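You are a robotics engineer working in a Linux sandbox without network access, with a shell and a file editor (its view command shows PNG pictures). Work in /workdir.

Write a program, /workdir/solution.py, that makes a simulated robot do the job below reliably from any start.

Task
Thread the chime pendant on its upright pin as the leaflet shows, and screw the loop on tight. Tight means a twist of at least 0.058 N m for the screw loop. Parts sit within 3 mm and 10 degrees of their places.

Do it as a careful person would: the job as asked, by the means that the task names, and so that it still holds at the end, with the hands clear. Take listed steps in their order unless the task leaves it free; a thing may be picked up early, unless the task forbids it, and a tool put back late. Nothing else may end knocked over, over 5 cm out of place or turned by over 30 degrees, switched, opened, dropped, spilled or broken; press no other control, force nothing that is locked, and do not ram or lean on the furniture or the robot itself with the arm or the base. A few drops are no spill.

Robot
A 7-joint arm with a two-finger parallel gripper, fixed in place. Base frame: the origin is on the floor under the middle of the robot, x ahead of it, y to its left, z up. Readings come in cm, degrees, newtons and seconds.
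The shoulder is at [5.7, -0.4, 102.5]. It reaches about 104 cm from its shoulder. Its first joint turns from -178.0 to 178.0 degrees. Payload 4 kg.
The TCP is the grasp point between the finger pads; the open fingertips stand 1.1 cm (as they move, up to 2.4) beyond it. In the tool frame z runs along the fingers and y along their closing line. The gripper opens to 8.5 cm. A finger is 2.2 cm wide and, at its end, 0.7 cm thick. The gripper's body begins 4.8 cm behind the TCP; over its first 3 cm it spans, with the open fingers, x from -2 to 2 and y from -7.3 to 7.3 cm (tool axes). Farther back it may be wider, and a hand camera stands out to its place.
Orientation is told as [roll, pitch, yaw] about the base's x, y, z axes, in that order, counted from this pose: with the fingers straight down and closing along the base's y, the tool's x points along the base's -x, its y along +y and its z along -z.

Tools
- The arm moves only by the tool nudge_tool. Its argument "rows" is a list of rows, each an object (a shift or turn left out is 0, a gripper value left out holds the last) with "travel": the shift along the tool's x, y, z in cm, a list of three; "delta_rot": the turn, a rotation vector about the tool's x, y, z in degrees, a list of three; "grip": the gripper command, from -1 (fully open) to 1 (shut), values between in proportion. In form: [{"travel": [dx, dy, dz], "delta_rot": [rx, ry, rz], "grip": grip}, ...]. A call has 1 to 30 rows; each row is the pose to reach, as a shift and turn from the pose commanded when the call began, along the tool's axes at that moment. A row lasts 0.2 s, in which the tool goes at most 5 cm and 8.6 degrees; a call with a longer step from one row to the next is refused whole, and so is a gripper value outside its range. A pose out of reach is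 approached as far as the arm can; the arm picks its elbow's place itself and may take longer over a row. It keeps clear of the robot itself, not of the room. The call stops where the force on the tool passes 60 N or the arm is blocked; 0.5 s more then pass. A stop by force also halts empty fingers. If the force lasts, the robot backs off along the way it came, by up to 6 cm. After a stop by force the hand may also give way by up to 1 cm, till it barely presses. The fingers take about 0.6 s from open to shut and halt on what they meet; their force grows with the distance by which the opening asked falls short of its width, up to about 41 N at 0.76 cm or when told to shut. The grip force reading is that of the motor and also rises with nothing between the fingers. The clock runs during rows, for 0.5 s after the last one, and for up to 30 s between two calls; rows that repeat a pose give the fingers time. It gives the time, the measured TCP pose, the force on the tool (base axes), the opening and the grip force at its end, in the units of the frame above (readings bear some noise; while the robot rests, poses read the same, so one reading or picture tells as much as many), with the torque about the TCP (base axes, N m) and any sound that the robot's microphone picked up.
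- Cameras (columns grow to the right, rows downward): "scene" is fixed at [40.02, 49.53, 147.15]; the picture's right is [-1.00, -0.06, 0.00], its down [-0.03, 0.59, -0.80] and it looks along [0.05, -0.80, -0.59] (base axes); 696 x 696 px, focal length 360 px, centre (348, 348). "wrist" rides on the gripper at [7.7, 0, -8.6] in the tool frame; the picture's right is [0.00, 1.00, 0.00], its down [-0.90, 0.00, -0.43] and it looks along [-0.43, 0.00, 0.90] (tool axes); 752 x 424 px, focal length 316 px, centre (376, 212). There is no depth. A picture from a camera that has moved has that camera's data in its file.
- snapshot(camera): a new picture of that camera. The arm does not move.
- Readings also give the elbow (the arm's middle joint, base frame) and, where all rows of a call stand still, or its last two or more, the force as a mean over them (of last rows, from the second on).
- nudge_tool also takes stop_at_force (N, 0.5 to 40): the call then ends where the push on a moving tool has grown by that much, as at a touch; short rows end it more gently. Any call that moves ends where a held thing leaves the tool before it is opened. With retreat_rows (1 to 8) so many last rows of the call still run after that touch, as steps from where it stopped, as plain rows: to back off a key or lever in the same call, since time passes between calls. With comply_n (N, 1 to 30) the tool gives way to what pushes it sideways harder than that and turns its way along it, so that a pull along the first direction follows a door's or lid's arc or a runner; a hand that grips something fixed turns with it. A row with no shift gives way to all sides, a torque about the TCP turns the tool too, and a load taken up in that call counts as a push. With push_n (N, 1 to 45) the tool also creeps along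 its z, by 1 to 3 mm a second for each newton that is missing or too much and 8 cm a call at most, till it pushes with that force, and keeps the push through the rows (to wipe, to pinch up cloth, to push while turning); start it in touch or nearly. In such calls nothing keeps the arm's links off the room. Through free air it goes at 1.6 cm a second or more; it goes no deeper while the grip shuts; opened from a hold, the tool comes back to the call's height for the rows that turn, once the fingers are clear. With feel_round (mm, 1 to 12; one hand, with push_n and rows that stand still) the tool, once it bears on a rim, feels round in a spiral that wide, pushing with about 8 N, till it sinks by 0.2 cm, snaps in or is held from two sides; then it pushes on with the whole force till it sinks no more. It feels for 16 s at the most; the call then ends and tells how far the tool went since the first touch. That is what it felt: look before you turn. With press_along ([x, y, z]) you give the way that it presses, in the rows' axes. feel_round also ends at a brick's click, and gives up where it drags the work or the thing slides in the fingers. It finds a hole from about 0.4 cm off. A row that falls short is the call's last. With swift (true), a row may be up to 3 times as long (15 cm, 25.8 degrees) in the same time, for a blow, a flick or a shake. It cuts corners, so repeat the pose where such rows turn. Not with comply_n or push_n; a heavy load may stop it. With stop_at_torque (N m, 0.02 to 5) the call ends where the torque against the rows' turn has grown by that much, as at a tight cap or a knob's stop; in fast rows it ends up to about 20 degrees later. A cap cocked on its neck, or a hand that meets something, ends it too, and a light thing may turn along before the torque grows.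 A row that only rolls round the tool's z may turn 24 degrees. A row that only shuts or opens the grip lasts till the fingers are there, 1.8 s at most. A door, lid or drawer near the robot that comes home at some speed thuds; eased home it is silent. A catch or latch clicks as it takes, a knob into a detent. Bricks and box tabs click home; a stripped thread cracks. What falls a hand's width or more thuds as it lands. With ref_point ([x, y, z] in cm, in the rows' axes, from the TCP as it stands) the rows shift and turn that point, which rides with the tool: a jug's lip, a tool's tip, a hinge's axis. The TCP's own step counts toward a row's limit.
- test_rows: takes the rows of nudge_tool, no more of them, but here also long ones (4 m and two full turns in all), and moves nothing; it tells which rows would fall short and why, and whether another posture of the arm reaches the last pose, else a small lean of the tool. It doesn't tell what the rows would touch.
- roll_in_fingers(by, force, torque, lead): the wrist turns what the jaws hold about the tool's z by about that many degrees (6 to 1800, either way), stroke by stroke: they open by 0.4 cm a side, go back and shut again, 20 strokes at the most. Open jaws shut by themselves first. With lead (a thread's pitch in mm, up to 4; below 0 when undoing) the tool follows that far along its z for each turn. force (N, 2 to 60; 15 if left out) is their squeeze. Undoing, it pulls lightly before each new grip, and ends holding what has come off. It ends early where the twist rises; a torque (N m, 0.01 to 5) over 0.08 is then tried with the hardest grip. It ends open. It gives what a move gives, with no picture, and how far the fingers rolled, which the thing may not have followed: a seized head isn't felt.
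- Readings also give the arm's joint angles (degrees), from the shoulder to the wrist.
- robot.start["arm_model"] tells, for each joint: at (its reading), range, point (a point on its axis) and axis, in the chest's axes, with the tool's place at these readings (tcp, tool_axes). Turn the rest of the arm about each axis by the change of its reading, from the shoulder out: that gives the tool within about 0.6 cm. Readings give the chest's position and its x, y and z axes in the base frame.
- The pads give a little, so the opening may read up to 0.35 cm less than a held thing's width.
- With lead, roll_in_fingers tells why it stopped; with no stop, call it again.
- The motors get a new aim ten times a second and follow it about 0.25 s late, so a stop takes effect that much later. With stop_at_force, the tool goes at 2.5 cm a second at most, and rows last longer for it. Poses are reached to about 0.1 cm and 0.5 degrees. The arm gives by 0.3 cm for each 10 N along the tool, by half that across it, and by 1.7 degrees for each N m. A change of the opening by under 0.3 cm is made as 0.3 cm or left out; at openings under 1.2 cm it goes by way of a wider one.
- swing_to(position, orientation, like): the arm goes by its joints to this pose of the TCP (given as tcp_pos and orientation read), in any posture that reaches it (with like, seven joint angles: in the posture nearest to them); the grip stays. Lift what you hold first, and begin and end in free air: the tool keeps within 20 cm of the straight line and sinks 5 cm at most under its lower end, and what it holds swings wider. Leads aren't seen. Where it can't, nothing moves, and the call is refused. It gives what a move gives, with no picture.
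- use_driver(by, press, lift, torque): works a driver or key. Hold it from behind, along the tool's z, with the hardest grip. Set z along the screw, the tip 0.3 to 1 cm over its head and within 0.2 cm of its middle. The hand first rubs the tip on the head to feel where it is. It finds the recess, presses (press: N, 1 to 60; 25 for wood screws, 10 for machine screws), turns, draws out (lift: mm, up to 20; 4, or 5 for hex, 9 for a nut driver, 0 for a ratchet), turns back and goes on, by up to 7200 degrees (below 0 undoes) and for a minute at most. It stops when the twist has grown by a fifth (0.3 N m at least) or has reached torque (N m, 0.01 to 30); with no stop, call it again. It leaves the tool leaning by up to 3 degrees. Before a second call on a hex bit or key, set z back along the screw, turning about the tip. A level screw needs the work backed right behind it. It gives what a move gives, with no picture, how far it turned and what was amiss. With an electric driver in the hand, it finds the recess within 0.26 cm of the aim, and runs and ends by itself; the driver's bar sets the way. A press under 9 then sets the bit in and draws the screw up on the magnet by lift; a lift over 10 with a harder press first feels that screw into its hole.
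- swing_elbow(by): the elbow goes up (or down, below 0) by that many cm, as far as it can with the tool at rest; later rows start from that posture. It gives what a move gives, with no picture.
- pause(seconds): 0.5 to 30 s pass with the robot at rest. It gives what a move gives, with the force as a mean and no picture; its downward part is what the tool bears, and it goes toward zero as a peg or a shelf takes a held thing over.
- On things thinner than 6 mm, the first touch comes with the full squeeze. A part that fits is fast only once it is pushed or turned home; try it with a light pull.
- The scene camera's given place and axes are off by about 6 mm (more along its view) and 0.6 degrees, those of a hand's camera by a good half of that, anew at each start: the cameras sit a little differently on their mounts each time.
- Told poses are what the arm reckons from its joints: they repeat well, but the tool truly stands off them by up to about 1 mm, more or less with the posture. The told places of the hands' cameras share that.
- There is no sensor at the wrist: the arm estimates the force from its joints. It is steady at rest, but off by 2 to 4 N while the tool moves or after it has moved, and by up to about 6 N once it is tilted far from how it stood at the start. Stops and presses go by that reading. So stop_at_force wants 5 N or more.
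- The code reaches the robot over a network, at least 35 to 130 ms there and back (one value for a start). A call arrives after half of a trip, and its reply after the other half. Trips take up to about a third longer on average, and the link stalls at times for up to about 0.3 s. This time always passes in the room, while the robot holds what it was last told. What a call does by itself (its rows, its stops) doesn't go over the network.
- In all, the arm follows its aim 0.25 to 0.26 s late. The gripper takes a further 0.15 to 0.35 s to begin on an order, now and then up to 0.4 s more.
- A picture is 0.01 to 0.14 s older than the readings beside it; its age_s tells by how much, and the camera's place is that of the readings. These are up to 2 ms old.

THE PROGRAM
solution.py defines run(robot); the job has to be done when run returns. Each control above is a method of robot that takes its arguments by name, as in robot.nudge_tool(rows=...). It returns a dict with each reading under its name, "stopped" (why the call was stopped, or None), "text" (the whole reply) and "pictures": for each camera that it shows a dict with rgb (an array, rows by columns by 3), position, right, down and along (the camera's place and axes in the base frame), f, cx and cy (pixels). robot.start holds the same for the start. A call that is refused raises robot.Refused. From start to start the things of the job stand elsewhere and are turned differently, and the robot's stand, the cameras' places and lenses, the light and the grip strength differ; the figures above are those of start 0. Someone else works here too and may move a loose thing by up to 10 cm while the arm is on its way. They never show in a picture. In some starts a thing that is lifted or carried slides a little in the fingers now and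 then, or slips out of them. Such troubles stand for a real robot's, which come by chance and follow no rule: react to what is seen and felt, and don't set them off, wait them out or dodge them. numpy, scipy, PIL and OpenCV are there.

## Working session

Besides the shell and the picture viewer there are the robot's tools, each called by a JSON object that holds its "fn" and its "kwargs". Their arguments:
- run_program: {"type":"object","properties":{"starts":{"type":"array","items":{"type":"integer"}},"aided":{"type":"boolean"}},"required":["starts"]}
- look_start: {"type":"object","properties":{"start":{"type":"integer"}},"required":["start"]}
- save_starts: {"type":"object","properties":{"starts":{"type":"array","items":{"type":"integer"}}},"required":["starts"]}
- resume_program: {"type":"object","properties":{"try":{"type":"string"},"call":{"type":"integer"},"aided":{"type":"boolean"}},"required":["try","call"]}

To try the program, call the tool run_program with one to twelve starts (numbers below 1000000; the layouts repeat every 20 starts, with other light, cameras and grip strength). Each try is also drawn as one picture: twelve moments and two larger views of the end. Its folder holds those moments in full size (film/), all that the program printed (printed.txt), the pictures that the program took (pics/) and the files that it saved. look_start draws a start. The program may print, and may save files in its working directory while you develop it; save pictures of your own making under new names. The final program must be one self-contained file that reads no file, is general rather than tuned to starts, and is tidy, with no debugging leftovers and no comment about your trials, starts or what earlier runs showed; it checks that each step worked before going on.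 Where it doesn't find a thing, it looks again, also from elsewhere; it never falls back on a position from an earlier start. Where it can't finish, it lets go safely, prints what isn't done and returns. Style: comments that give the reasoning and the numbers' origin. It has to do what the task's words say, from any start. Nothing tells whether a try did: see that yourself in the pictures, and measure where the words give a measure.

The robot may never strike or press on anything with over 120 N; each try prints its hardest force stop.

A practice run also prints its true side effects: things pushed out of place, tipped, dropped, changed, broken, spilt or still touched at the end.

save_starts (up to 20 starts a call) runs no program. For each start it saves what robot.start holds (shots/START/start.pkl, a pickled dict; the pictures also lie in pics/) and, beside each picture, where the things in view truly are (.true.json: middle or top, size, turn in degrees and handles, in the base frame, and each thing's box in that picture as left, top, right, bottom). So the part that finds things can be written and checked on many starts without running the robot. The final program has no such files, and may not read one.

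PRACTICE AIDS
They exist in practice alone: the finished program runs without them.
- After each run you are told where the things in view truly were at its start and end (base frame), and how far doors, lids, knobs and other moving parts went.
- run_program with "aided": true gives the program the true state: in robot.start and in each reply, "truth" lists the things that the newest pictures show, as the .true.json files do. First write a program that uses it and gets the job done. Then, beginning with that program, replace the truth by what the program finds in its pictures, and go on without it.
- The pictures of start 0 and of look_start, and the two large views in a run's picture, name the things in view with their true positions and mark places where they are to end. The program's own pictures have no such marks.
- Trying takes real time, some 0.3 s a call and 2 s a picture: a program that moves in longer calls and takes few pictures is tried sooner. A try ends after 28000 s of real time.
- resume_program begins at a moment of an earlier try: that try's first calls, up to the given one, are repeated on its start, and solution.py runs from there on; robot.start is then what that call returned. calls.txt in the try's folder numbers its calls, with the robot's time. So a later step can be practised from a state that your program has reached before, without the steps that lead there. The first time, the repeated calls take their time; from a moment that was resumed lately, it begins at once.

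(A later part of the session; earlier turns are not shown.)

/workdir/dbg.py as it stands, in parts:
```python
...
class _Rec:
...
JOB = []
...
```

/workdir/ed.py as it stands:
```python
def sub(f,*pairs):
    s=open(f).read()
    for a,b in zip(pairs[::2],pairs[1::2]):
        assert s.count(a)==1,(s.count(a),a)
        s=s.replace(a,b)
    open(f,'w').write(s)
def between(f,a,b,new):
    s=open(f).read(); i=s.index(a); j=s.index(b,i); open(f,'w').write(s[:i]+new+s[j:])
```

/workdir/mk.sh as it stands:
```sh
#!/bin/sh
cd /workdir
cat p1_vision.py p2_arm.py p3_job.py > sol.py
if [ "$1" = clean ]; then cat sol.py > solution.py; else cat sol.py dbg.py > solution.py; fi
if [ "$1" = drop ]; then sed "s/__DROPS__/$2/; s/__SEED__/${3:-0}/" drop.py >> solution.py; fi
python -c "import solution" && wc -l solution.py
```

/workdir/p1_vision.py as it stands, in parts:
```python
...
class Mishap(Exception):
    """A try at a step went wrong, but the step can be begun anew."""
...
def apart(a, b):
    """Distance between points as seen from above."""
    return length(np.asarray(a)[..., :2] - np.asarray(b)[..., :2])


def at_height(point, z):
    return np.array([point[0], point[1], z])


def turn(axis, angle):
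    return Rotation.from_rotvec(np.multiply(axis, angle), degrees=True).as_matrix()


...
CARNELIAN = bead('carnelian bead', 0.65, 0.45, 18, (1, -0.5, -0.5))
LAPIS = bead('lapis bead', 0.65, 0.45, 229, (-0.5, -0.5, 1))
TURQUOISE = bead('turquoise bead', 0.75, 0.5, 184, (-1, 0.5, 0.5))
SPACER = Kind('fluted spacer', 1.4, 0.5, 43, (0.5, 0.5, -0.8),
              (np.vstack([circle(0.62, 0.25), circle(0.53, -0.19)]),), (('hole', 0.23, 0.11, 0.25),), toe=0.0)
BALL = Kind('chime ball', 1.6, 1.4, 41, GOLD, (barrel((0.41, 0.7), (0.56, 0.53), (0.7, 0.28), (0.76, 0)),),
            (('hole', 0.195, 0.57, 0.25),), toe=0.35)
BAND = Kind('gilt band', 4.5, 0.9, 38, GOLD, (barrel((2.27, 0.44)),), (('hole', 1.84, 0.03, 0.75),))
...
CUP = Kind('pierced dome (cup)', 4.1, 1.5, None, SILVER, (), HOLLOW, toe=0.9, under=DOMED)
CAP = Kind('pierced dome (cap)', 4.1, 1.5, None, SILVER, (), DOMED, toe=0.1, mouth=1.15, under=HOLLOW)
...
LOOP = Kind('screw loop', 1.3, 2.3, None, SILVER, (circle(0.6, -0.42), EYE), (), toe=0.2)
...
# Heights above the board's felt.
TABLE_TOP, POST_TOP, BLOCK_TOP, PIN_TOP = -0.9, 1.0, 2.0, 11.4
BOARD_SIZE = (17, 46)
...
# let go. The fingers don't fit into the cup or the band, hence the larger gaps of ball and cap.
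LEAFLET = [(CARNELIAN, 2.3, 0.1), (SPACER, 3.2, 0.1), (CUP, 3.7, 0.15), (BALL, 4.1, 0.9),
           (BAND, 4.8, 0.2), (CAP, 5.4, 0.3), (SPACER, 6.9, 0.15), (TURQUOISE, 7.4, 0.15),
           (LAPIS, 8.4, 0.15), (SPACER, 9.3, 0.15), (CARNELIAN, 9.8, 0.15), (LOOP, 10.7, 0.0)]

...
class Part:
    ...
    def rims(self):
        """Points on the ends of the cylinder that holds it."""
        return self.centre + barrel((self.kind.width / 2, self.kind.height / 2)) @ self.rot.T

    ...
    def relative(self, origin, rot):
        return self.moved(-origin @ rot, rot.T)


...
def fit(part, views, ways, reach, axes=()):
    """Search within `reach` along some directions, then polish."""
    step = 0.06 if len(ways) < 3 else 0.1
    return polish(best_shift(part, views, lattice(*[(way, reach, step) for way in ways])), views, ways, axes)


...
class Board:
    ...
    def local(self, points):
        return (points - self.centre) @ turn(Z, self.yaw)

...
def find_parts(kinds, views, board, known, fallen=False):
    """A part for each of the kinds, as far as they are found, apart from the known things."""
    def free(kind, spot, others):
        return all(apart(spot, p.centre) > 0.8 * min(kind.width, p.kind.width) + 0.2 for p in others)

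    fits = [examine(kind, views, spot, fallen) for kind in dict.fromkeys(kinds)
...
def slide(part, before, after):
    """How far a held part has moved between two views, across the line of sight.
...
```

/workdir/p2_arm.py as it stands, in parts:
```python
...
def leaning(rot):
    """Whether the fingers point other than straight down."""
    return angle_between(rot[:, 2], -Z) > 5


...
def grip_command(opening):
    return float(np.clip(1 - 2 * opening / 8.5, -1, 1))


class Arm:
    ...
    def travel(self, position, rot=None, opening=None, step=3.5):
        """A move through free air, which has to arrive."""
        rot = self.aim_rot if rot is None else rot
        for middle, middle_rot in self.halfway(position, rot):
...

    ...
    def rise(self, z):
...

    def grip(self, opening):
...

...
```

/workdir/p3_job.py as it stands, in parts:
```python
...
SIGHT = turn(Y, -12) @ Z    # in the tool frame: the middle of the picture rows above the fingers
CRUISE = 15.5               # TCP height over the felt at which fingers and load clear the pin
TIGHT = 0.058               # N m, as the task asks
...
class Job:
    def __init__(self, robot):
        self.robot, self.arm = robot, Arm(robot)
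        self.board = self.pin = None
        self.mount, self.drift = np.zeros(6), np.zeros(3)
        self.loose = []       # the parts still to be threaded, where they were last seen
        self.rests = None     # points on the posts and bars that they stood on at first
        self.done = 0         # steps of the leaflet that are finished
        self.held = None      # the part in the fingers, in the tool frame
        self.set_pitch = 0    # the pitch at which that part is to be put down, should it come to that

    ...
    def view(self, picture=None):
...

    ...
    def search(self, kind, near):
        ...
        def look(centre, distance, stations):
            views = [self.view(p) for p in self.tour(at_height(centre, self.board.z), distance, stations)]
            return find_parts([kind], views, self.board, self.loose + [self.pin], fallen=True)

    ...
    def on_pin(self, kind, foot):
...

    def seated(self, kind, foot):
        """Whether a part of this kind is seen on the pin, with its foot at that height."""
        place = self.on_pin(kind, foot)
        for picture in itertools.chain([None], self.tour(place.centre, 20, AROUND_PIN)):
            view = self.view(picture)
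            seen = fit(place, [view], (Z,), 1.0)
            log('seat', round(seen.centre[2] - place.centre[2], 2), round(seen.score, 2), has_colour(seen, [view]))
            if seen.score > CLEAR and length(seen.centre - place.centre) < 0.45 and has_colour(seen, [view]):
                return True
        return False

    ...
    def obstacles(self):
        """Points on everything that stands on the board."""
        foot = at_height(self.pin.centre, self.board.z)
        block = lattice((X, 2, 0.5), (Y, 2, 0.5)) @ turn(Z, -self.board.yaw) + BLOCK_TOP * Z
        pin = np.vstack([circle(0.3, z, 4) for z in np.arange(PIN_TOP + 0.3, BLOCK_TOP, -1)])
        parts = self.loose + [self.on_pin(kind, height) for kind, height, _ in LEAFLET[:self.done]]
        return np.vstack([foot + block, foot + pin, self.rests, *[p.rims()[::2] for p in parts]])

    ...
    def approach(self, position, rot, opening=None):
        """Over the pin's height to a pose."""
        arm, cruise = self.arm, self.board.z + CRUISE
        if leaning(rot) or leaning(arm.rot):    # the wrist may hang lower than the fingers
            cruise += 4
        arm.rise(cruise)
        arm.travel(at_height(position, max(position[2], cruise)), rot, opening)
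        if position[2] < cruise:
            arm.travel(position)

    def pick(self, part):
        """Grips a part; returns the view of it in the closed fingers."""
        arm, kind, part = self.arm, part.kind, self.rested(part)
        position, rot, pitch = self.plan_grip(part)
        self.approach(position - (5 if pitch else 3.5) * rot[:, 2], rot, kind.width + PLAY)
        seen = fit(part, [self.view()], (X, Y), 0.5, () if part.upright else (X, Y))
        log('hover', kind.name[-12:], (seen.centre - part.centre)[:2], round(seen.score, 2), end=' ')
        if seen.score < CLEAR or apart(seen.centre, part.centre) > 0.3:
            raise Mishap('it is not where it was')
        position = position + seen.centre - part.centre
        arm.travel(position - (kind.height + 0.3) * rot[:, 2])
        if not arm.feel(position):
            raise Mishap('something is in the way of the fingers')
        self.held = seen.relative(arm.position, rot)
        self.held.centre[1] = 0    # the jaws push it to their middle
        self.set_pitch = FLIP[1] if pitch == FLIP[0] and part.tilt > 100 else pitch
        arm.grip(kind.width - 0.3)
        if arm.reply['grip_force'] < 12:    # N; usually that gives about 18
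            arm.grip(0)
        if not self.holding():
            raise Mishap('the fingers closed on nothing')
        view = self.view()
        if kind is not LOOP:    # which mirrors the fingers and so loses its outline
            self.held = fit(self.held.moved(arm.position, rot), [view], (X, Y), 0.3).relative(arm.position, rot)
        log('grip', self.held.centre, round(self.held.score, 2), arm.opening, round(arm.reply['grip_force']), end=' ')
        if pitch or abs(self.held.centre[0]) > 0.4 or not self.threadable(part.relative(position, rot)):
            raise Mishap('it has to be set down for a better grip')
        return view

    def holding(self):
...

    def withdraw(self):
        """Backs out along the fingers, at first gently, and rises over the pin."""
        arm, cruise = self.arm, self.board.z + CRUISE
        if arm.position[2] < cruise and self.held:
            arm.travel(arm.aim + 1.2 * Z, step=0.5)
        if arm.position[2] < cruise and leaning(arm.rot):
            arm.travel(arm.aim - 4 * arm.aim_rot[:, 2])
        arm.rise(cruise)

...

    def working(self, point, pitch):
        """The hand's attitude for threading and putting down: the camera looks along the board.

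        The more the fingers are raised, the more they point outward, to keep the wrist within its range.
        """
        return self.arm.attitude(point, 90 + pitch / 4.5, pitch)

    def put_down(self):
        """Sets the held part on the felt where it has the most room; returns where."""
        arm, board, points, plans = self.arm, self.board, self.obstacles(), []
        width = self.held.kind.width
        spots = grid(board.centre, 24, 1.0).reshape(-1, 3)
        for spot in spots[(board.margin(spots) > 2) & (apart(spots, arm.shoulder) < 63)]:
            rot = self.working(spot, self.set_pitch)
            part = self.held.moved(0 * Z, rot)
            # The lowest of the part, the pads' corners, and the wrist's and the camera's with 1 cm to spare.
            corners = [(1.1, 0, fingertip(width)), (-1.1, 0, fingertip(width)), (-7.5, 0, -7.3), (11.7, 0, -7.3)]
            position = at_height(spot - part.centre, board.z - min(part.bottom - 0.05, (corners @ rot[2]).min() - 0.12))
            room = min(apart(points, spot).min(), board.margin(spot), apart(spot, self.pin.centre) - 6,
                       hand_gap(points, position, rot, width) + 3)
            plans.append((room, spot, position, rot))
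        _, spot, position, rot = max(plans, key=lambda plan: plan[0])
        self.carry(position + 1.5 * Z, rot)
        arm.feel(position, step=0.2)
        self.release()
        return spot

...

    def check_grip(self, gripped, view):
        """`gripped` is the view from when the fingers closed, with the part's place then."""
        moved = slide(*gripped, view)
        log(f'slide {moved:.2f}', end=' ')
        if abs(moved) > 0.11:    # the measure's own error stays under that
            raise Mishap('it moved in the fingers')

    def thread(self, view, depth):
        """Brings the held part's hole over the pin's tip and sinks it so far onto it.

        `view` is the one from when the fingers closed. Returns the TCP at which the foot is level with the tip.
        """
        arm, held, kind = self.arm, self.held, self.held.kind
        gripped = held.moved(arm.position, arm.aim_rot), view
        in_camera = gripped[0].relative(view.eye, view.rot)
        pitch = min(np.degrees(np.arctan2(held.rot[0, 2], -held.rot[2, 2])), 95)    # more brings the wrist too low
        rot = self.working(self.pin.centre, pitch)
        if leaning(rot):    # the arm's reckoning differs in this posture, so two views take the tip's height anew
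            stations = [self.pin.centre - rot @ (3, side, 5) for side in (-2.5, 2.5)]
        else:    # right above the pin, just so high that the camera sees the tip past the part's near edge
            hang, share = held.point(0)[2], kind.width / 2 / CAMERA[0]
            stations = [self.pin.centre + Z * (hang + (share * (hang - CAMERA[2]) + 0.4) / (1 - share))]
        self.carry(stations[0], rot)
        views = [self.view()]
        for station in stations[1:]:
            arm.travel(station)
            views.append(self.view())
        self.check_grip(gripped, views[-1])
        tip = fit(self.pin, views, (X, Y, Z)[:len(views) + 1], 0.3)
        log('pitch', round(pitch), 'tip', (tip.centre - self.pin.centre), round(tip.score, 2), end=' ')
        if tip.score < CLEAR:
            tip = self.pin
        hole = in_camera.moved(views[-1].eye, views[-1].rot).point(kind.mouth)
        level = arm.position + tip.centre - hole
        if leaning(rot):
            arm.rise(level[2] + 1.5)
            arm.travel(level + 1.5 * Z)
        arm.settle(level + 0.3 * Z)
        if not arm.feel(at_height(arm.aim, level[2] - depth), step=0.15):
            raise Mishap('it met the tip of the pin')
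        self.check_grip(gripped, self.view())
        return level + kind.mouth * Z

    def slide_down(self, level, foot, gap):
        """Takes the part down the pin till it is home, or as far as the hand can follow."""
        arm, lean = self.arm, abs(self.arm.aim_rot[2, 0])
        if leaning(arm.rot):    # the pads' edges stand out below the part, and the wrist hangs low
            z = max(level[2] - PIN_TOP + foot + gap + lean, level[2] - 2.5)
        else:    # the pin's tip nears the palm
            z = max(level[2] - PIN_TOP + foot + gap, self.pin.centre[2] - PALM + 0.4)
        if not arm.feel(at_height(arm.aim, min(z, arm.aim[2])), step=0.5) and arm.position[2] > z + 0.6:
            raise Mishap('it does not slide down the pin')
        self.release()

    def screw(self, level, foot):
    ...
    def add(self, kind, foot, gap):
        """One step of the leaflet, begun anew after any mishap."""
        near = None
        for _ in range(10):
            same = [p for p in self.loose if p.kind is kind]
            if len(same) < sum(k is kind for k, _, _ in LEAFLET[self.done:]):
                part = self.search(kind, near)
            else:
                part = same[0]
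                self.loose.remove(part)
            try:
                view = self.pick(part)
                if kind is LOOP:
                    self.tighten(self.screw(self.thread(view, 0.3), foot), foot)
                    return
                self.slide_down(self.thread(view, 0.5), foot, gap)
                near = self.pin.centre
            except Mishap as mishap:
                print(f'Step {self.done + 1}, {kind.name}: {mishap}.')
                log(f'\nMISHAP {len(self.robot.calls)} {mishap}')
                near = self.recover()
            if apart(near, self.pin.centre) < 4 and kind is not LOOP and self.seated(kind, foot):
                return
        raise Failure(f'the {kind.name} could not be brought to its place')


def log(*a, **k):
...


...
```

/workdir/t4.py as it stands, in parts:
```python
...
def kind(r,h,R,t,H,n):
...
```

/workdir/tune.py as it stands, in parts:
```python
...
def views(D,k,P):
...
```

```bash
cd /workdir && python - <<'E'
from ed import *
f='p1_vision.py'
sub(f,"-0.9, 1.0, 2.0, 11.4","-1.2, 0.7, 1.7, 11.1",
"""LEAFLET = [(CARNELIAN, 2.3, 0.1), (SPACER, 3.2, 0.1), (CUP, 3.7, 0.15), (BALL, 4.1, 0.9),
           (BAND, 4.8, 0.2), (CAP, 5.4, 0.3), (SPACER, 6.9, 0.15), (TURQUOISE, 7.4, 0.15),
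           (LAPIS, 8.4, 0.15), (SPACER, 9.3, 0.15), (CARNELIAN, 9.8, 0.15), (LOOP, 10.7, 0.0)]""",
"""LEAFLET = [(CARNELIAN, 2.0, 0.1), (SPACER, 2.9, 0.1), (CUP, 3.4, 0.15), (BALL, 3.8, 0.9),
           (BAND, 4.5, 0.2), (CAP, 5.1, 0.3), (SPACER, 6.6, 0.15), (TURQUOISE, 7.1, 0.15),
           (LAPIS, 8.1, 0.15), (SPACER, 9.0, 0.15), (CARNELIAN, 9.5, 0.15), (LOOP, 10.4, 0.0)]""",
"""    def free(kind, spot, others):
        return all(apart(spot, p.centre) > 0.8 * min(kind.width, p.kind.width) + 0.2 for p in others)
""","""    def free(kind, spot, others):    # a small outline may fit on a wide part, but not the other way round
        return all(apart(spot, p.centre) > 0.4 * (kind.width + p.kind.width)
                   for p in others if p.kind.wide or not kind.wide)
""")
f='p3_job.py'
sub(f,"CRUISE = 15.5               # TCP height over the felt at which fingers and load clear the pin",
"""CRUISE = 15.2               # TCP height over the felt at which fingers and load clear the pin
LOW = 6.6                   # and at which they clear the loose parts, and the palm the pin""",
"self.board, self.loose + [self.pin], fallen=True)","self.board, self.loose + self.threaded(), fallen=True)",
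"""        parts = self.loose + [self.on_pin(kind, height) for kind, height, _ in LEAFLET[:self.done]]
        return np.vstack([foot + block, foot + pin, self.rests, *[p.rims()[::2] for p in parts]])""",
"""        return np.vstack([foot + block, foot + pin, self.rests, *[p.rims()[::2] for p in self.loose + self.threaded()]])""",
"    def seated(self, kind","""    def threaded(self):
        return [self.on_pin(kind, foot) for kind, foot, _ in LEAFLET[:self.done]]

    def seated(self, kind""",
"""        self.carry(stations[0], rot)
""","""        self.lift()
        along = self.board.local(arm.position)[1] - self.board.local(self.pin.centre)[1]
        if abs(along) > 6:    # stay low as long as can be, so that a fall would be short and end on bare felt
            arm.travel(at_height(self.pin.centre + turn(Z, self.board.yaw) @ Y * np.sign(along) * 7, arm.aim[2]), step=2)
        self.carry(stations[0], rot)
""",
"        self.carry(position + 1.5 * Z, rot)","        self.lift()\n        self.carry(position + 1.5 * Z, rot)",
"""        self.check_grip(gripped, self.view())
        return level + kind.mouth * Z""","""        self.check_grip(self.view())
        return level + kind.mouth * Z""",
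"self.check_grip(gripped, views[-1])","self.check_grip(views[-1])",
"""    def check_grip(self, gripped, view):
        \"\"\"`gripped` is the view from when the fingers closed, with the part's place then.\"\"\"
        moved = slide(*gripped, view)
""","""    def check_grip(self, view):
        moved = slide(*self.gripped, view)
""",
"def thread(self, view, depth):","def thread(self, depth):",
"`view` is the one from when the fingers closed. Returns","Returns",
"""        gripped = held.moved(arm.position, arm.aim_rot), view
        in_camera = gripped[0].relative(view.eye, view.rot)
""","""        part, view = self.gripped
        in_camera = part.relative(view.eye, view.rot)
""",
"""            raise Mishap('it does not slide down the pin')
""","""            raise Mishap('it does not slide down the pin')
        self.check_grip(self.view())    # one that has missed the pin is turned aside by it
""",
"view = self.pick(part)","self.pick(part)","self.thread(view, 0.3)","self.thread(0.3)","self.thread(view, 0.5)","self.thread(0.5)",
"""        view = self.view()
        if kind is not LOOP:    # which mirrors the fingers and so loses its outline
            self.held = fit(self.held.moved(arm.position, rot), [view], (X, Y), 0.3).relative(arm.position, rot)
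""","""        view, seen = self.view(), self.held.moved(arm.position, rot)
        if kind is not LOOP:    # which mirrors the fingers and so loses its outline
            seen = fit(seen, [view], (X, Y), 0.3)
        self.held, self.gripped = seen.relative(arm.position, rot), (seen, view)
""",
"""for a better grip')
        return view
""","""for a better grip')
""",
'''"""Grips a part; returns the view of it in the closed fingers."""''','''"""Grips a part, after a last look at it from just above."""''',
"        self.set_pitch = 0 ","        self.gripped = None   # that part where it was gripped, and the view of it then\n        self.set_pitch = 0 ")
between(f,"    def withdraw(self):","    def working(self",'''    def lift(self):
        """Eases the held part off whatever it is on, and raises it over the loose parts."""
        self.arm.travel(self.arm.aim + 1.2 * Z, step=0.5)
        self.withdraw(LOW)

    def withdraw(self, height=CRUISE):
        """Up to a height over the felt; a leaning hand first backs out along its fingers."""
        arm = self.arm
        if leaning(arm.rot) and arm.position[2] < self.board.z + height:
            arm.travel(arm.aim - 4 * arm.aim_rot[:, 2])
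        arm.rise(self.board.z + height)

    def carry(self, position, rot):
        self.approach(position, rot)
        if not self.holding():
            raise Mishap('it slipped out of the fingers')

    def release(self):
        if self.held:
            self.arm.grip(self.held.kind.width + 0.6)
        self.held = None
        self.withdraw()

''')
sub(f,"arm.travel(at_height(position, max(position[2], cruise)), rot, opening)","arm.travel(at_height(position, max(position[2], cruise)), rot, opening, step=2 if self.held else 3.5)")
E
cat > drop.py <<'E'


# ---- deliberate drops for practice
DROPS = __DROPS__
_st = dict(rng=None, dropped=set(), count=None)
_ga = _Rec.__getattr__
def _g(s, n):
    g = _ga(s, n)
    if n != 'nudge_tool': return g
    def h(**k):
        j = JOB[0]; rows = k['rows']
        if j.held is None or j.done not in DROPS or j.done in _st['dropped'] or 'travel' not in rows[0] or 'stop_at_force' in k: return g(**k)
        if _st['rng'] is None: _st['rng'] = np.random.default_rng(int(abs(j.mount).sum() * 1e6) + __SEED__)
        if _st['count'] is None: _st['count'] = int(_st['rng'].integers(0, __MAXROW__))
        if _st['count'] >= len(rows):
            _st['count'] -= len(rows); return g(**k)
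        i = _st['count']; _st['count'] = None; _st['dropped'].add(j.done)
        rows[i] = dict(rows[i], grip=grip_command(j.held.kind.width + 0.5))
        r = dict(g(rows=rows[:i + 4])); r['stopped'] = 'the held thing left the tool'
        log('\nDROP', j.held.kind.name, 'at', np.round(np.array(r['tcp_pos']) - at_height(j.pin.centre, j.board.z), 1))
        j.held = None
        return r
    return h
_Rec.__getattr__ = _g
E
sed -i 's|s/__SEED__/${3:-0}/|s/__SEED__/${3:-0}/; s/__MAXROW__/${4:-30}/|' mk.sh
cat > lg.sh <<'E'
#!/bin/sh
for d in "$@"; do echo == $d; tail -n +2 runs/$d/log.txt | grep -v '^$' | sed 's/move<_m<//; s/the force on the tool.*//; s/stopped in row/row/; s/h<//' | grep -v '^plan 0.3 [0-9]* 0 0.0 hover[^A-Z]* pitch 0 [^A-Z]* True$' | cut -c1-240; done
E
chmod +x lg.sh; ./mk.sh drop "range(12)"
```

```text
1205 solution.py
```

{"fn": "run_program", "kwargs": {"starts": [15,16,17], "aided": true}}

```text
start 15: the program ran to its end; ended at 135 s after 64 calls; force stops 0; side effects: none; picture: runs/021_start15/film.png
truly, at the start (base frame, cm): carnelian bead middle [55.0, -2.0, 92.3], turned -90.0 degrees; fluted spacer middle [55.0, -18.0, 92.1], turned -90.0 degrees; pierced dome middle [64.5, 0.0, 92.6], turned -90.0 degrees; chime ball middle [55.0, 8.5, 92.6], turned -90.0 degrees; gilt band middle [64.5, 8.5, 92.3], turned -90.0 degrees; pierced dome middle [64.5, -20.0, 92.6], turned -90.0 degrees; turquoise bead middle [60.9, -28.5, 92.4], turned -90.0 degrees; lapis bead middle [55.0, 3.2, 92.3], turned -90.0 degrees; fluted spacer middle [55.0, -28.5, 92.1], turned -90.0 degrees; carnelian bead middle [66.7, -28.5, 92.3], turned -90.0 degrees; screw loop middle [54.3, -10.0, 93.0], turned -90.0 degrees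; pendant pin middle [60.5, -10.0, 96.8], turned -90.0 degrees; medium doming die middle [81.0, 17.0, 92.6], turned -90.0 degrees; bead board middle [60.5, -10.0, 91.4], turned -90.0 degrees; medium ball punch middle [81.0, 36.6, 95.5], turned -90.0 degrees; small ball punch middle [81.0, 41.8, 95.3], turned -90.0 degrees
truly, at the end (base frame, cm): carnelian bead middle [55.0, -2.0, 92.3], turned -90.0 degrees; fluted spacer middle [55.0, -18.0, 92.1], turned -90.0 degrees; pierced dome middle [64.5, 0.0, 92.6], turned -90.0 degrees; chime ball middle [55.0, 8.5, 92.6], turned -90.0 degrees; gilt band middle [64.5, 8.5, 92.3], turned -90.0 degrees; pierced dome middle [64.5, -20.0, 92.6], turned -90.0 degrees; fluted spacer middle [55.0, -23.2, 92.1], turned -90.0 degrees; turquoise bead middle [60.9, -28.5, 92.4], turned -90.0 degrees; lapis bead middle [55.0, 3.2, 92.3], turned -90.0 degrees; fluted spacer middle [55.0, -28.5, 92.1], turned -90.0 degrees; carnelian bead middle [66.7, -28.5, 92.3], turned -90.0 degrees; screw loop middle [54.3, -10.0, 93.0], turned -90.0 degrees; pendant pin middle [60.5, -10.0, 96.8], turned -90.0 degrees; bead board middle [60.5, -10.0, 91.4], turned -90.0 degrees; pendant leaflet middle [79.5, -9.2, 102.0], turned -90.0 degrees; binding wire spool middle [81.0, -32.5, 92.5], turned -90.0 degrees
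Stopped: the pin was not found. Not done: carnelian bead, fluted spacer, pierced dome (cup), chime ball, gilt band, pierced dome (cap), fluted spacer, turquoise bead, lapis bead, fluted spacer, carnelian bead, screw loop

start 16: the program ran to its end; ended at 1241 s after 733 calls; force stops 0; side effects: none; picture: runs/021_start16/film.png
truly, at the start (base frame, cm): carnelian bead middle [45.0, -2.0, 92.3], turned -90.0 degrees; fluted spacer middle [45.0, -18.0, 92.1], turned -90.0 degrees; pierced dome middle [54.5, 0.0, 92.6], turned -90.0 degrees; chime ball middle [45.0, 8.5, 92.6], turned -90.0 degrees; gilt band middle [54.5, 8.5, 92.3], turned -90.0 degrees; pierced dome middle [54.5, -20.0, 92.6], turned -90.0 degrees; fluted spacer middle [45.0, -23.2, 92.1], turned -90.0 degrees; turquoise bead middle [50.9, -28.5, 92.4], turned -90.0 degrees; lapis bead middle [45.0, 3.2, 92.3], turned -90.0 degrees; fluted spacer middle [45.0, -28.5, 92.1], turned -90.0 degrees; carnelian bead middle [56.7, -28.5, 92.3], turned -90.0 degrees; screw loop middle [44.3, -10.0, 93.0], turned -90.0 degrees; pendant pin middle [50.5, -10.0, 96.8], turned -90.0 degrees; bead board middle [50.5, -10.0, 91.4], turned -90.0 degrees; pendant leaflet middle [69.5, -9.2, 102.0], turned -90.0 degrees; medium doming die middle [71.0, 17.0, 92.6], turned -90.0 degrees
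truly, at the end (base frame, cm): carnelian bead middle [50.5, -10.0, 101.1], turned -42.0 degrees; fluted spacer middle [50.5, -10.0, 94.3], turned -2.0 degrees; pierced dome middle [50.5, -10.1, 95.3], turned -34.0 degrees; chime ball middle [50.5, -10.0, 95.7], turned -51.0 degrees; gilt band middle [50.6, -10.1, 96.2], turned -11.0 degrees; pierced dome middle [50.5, -10.0, 97.0], turned -10.0 degrees; fluted spacer middle [50.5, -10.0, 98.0], turned -12.0 degrees; turquoise bead middle [50.5, -10.0, 98.8], turned 86.0 degrees; lapis bead middle [50.5, -10.0, 99.7], turned -67.0 degrees; fluted spacer middle [50.5, -10.0, 100.4], turned -21.0 degrees; screw loop middle [50.5, -10.0, 102.7], turned 124.0 degrees; bead board middle [50.5, -10.0, 91.4], turned -90.0 degrees; pendant leaflet middle [69.5, -9.2, 102.0], turned -90.0 degrees; binding wire spool middle [71.0, -32.5, 92.5], turned -90.0 degrees; medium doming die middle [71.0, 17.0, 92.6], turned -90.0 degrees; hand file middle [78.0, -42.5, 91.1], turned -86.0 degrees
truly, parts that move: spark button slides from 0 (shut) to 5 (open) mm: -0 at the start, -0 to -0 on the way, -0 at the end; sweeps drawer slides from 0 (shut) to 260 (open) mm: 0 at the start, 0 to 0 on the way, 0 at the end; gas knob turns from 0 (shut) to 90 (open) degrees: 0 at the start, 0 to 0 on the way, 0 at the end
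Step 1, carnelian bead: it slipped out of the fingers.
Step 2, fluted spacer: it slipped out of the fingers.
Step 3, pierced dome (cup): it slipped out of the fingers.
Step 4, chime ball: it slipped out of the fingers.
Step 5, gilt band: it slipped out of the fingers.
Step 5, gilt band: it has to be set down for a better grip.
Step 6, pierced dome (cap): it slipped out of the fingers.
Step 7, fluted spacer: it slipped out of the fingers.
Step 8, turquoise bead: it slipped out of the fingers.
Step 9, lapis bead: it slipped out of the fingers.
Step 10, fluted spacer: it slipped out of the fingers.
Step 11, carnelian bead: it slipped out of the fingers.
Step 12, screw loop: it slipped out of the fingers.
Step 12, screw loop: it is not where it was.
The pendant is threaded and its loop is tight.

start 17: the program ran to its end; ended at 611 s after 414 calls; force stops 0; side effects: none; picture: runs/021_start17/film.png
truly, at the start (base frame, cm): carnelian bead middle [45.0, 3.0, 92.3], turned -90.0 degrees; fluted spacer middle [45.0, -13.0, 92.1], turned -90.0 degrees; pierced dome middle [54.5, 5.0, 92.6], turned -90.0 degrees; chime ball middle [45.0, 13.5, 92.6], turned -90.0 degrees; gilt band middle [54.5, 13.5, 92.3], turned -90.0 degrees; pierced dome middle [54.5, -15.0, 92.6], turned -90.0 degrees; fluted spacer middle [45.0, -18.2, 92.1], turned -90.0 degrees; turquoise bead middle [50.9, -23.5, 92.4], turned -90.0 degrees; lapis bead middle [45.0, 8.2, 92.3], turned -90.0 degrees; fluted spacer middle [45.0, -23.5, 92.1], turned -90.0 degrees; carnelian bead middle [56.7, -23.5, 92.3], turned -90.0 degrees; screw loop middle [44.3, -5.0, 93.0], turned -90.0 degrees; pendant pin middle [50.5, -5.0, 96.8], turned -90.0 degrees
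truly, at the end (base frame, cm): fluted spacer middle [50.3, -6.4, 93.1], turned 150.0 degrees; pierced dome middle [54.4, 5.0, 92.6], turned -90.0 degrees; chime ball middle [49.7, 9.6, 92.0], turned 8.0 degrees; gilt band middle [54.4, 13.5, 92.3], turned -90.0 degrees; pierced dome middle [54.5, -15.0, 92.6], turned -90.0 degrees; fluted spacer middle [45.0, -18.3, 92.1], turned -90.0 degrees; turquoise bead middle [50.9, -23.5, 92.4], turned -90.0 degrees; lapis bead middle [44.9, 8.1, 92.3], turned -90.0 degrees; fluted spacer middle [45.0, -23.6, 92.1], turned -90.0 degrees; carnelian bead middle [56.7, -23.5, 92.3], turned -90.0 degrees; screw loop middle [44.2, -5.0, 93.0], turned -90.0 degrees; pendant pin middle [50.4, -5.0, 96.8], turned -90.0 degrees; bead board middle [50.4, -5.0, 91.4], turned -90.0 degrees; pendant leaflet middle [69.5, -4.2, 102.0], turned -90.0 degrees; medium doming die middle [71.0, 22.0, 92.6], turned -90.0 degrees; medium ball punch middle [71.0, 41.6, 95.5], turned -90.0 degrees
Step 1, carnelian bead: it slipped out of the fingers.
Step 1, carnelian bead: it has to be set down for a better grip.
Step 2, fluted spacer: it slipped out of the fingers.
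Step 2, fluted spacer: it has to be set down for a better grip.
Step 2, fluted spacer: it has to be set down for a better grip.
Step 2, fluted spacer: it is not where it was.
Step 2, fluted spacer: it does not slide down the pin.
Step 2, fluted spacer: it is not where it was.
Step 2, fluted spacer: it met the tip of the pin.
Step 2, fluted spacer: it met the tip of the pin.
Step 2, fluted spacer: it met the tip of the pin.
Step 2, fluted spacer: it is not where it was.
Stopped: the fluted spacer could not be brought to its place. Not done: fluted spacer, pierced dome (cup), chime ball, gilt band, pierced dome (cap), fluted spacer, turquoise bead, lapis bead, fluted spacer, carnelian bead, screw loop
```

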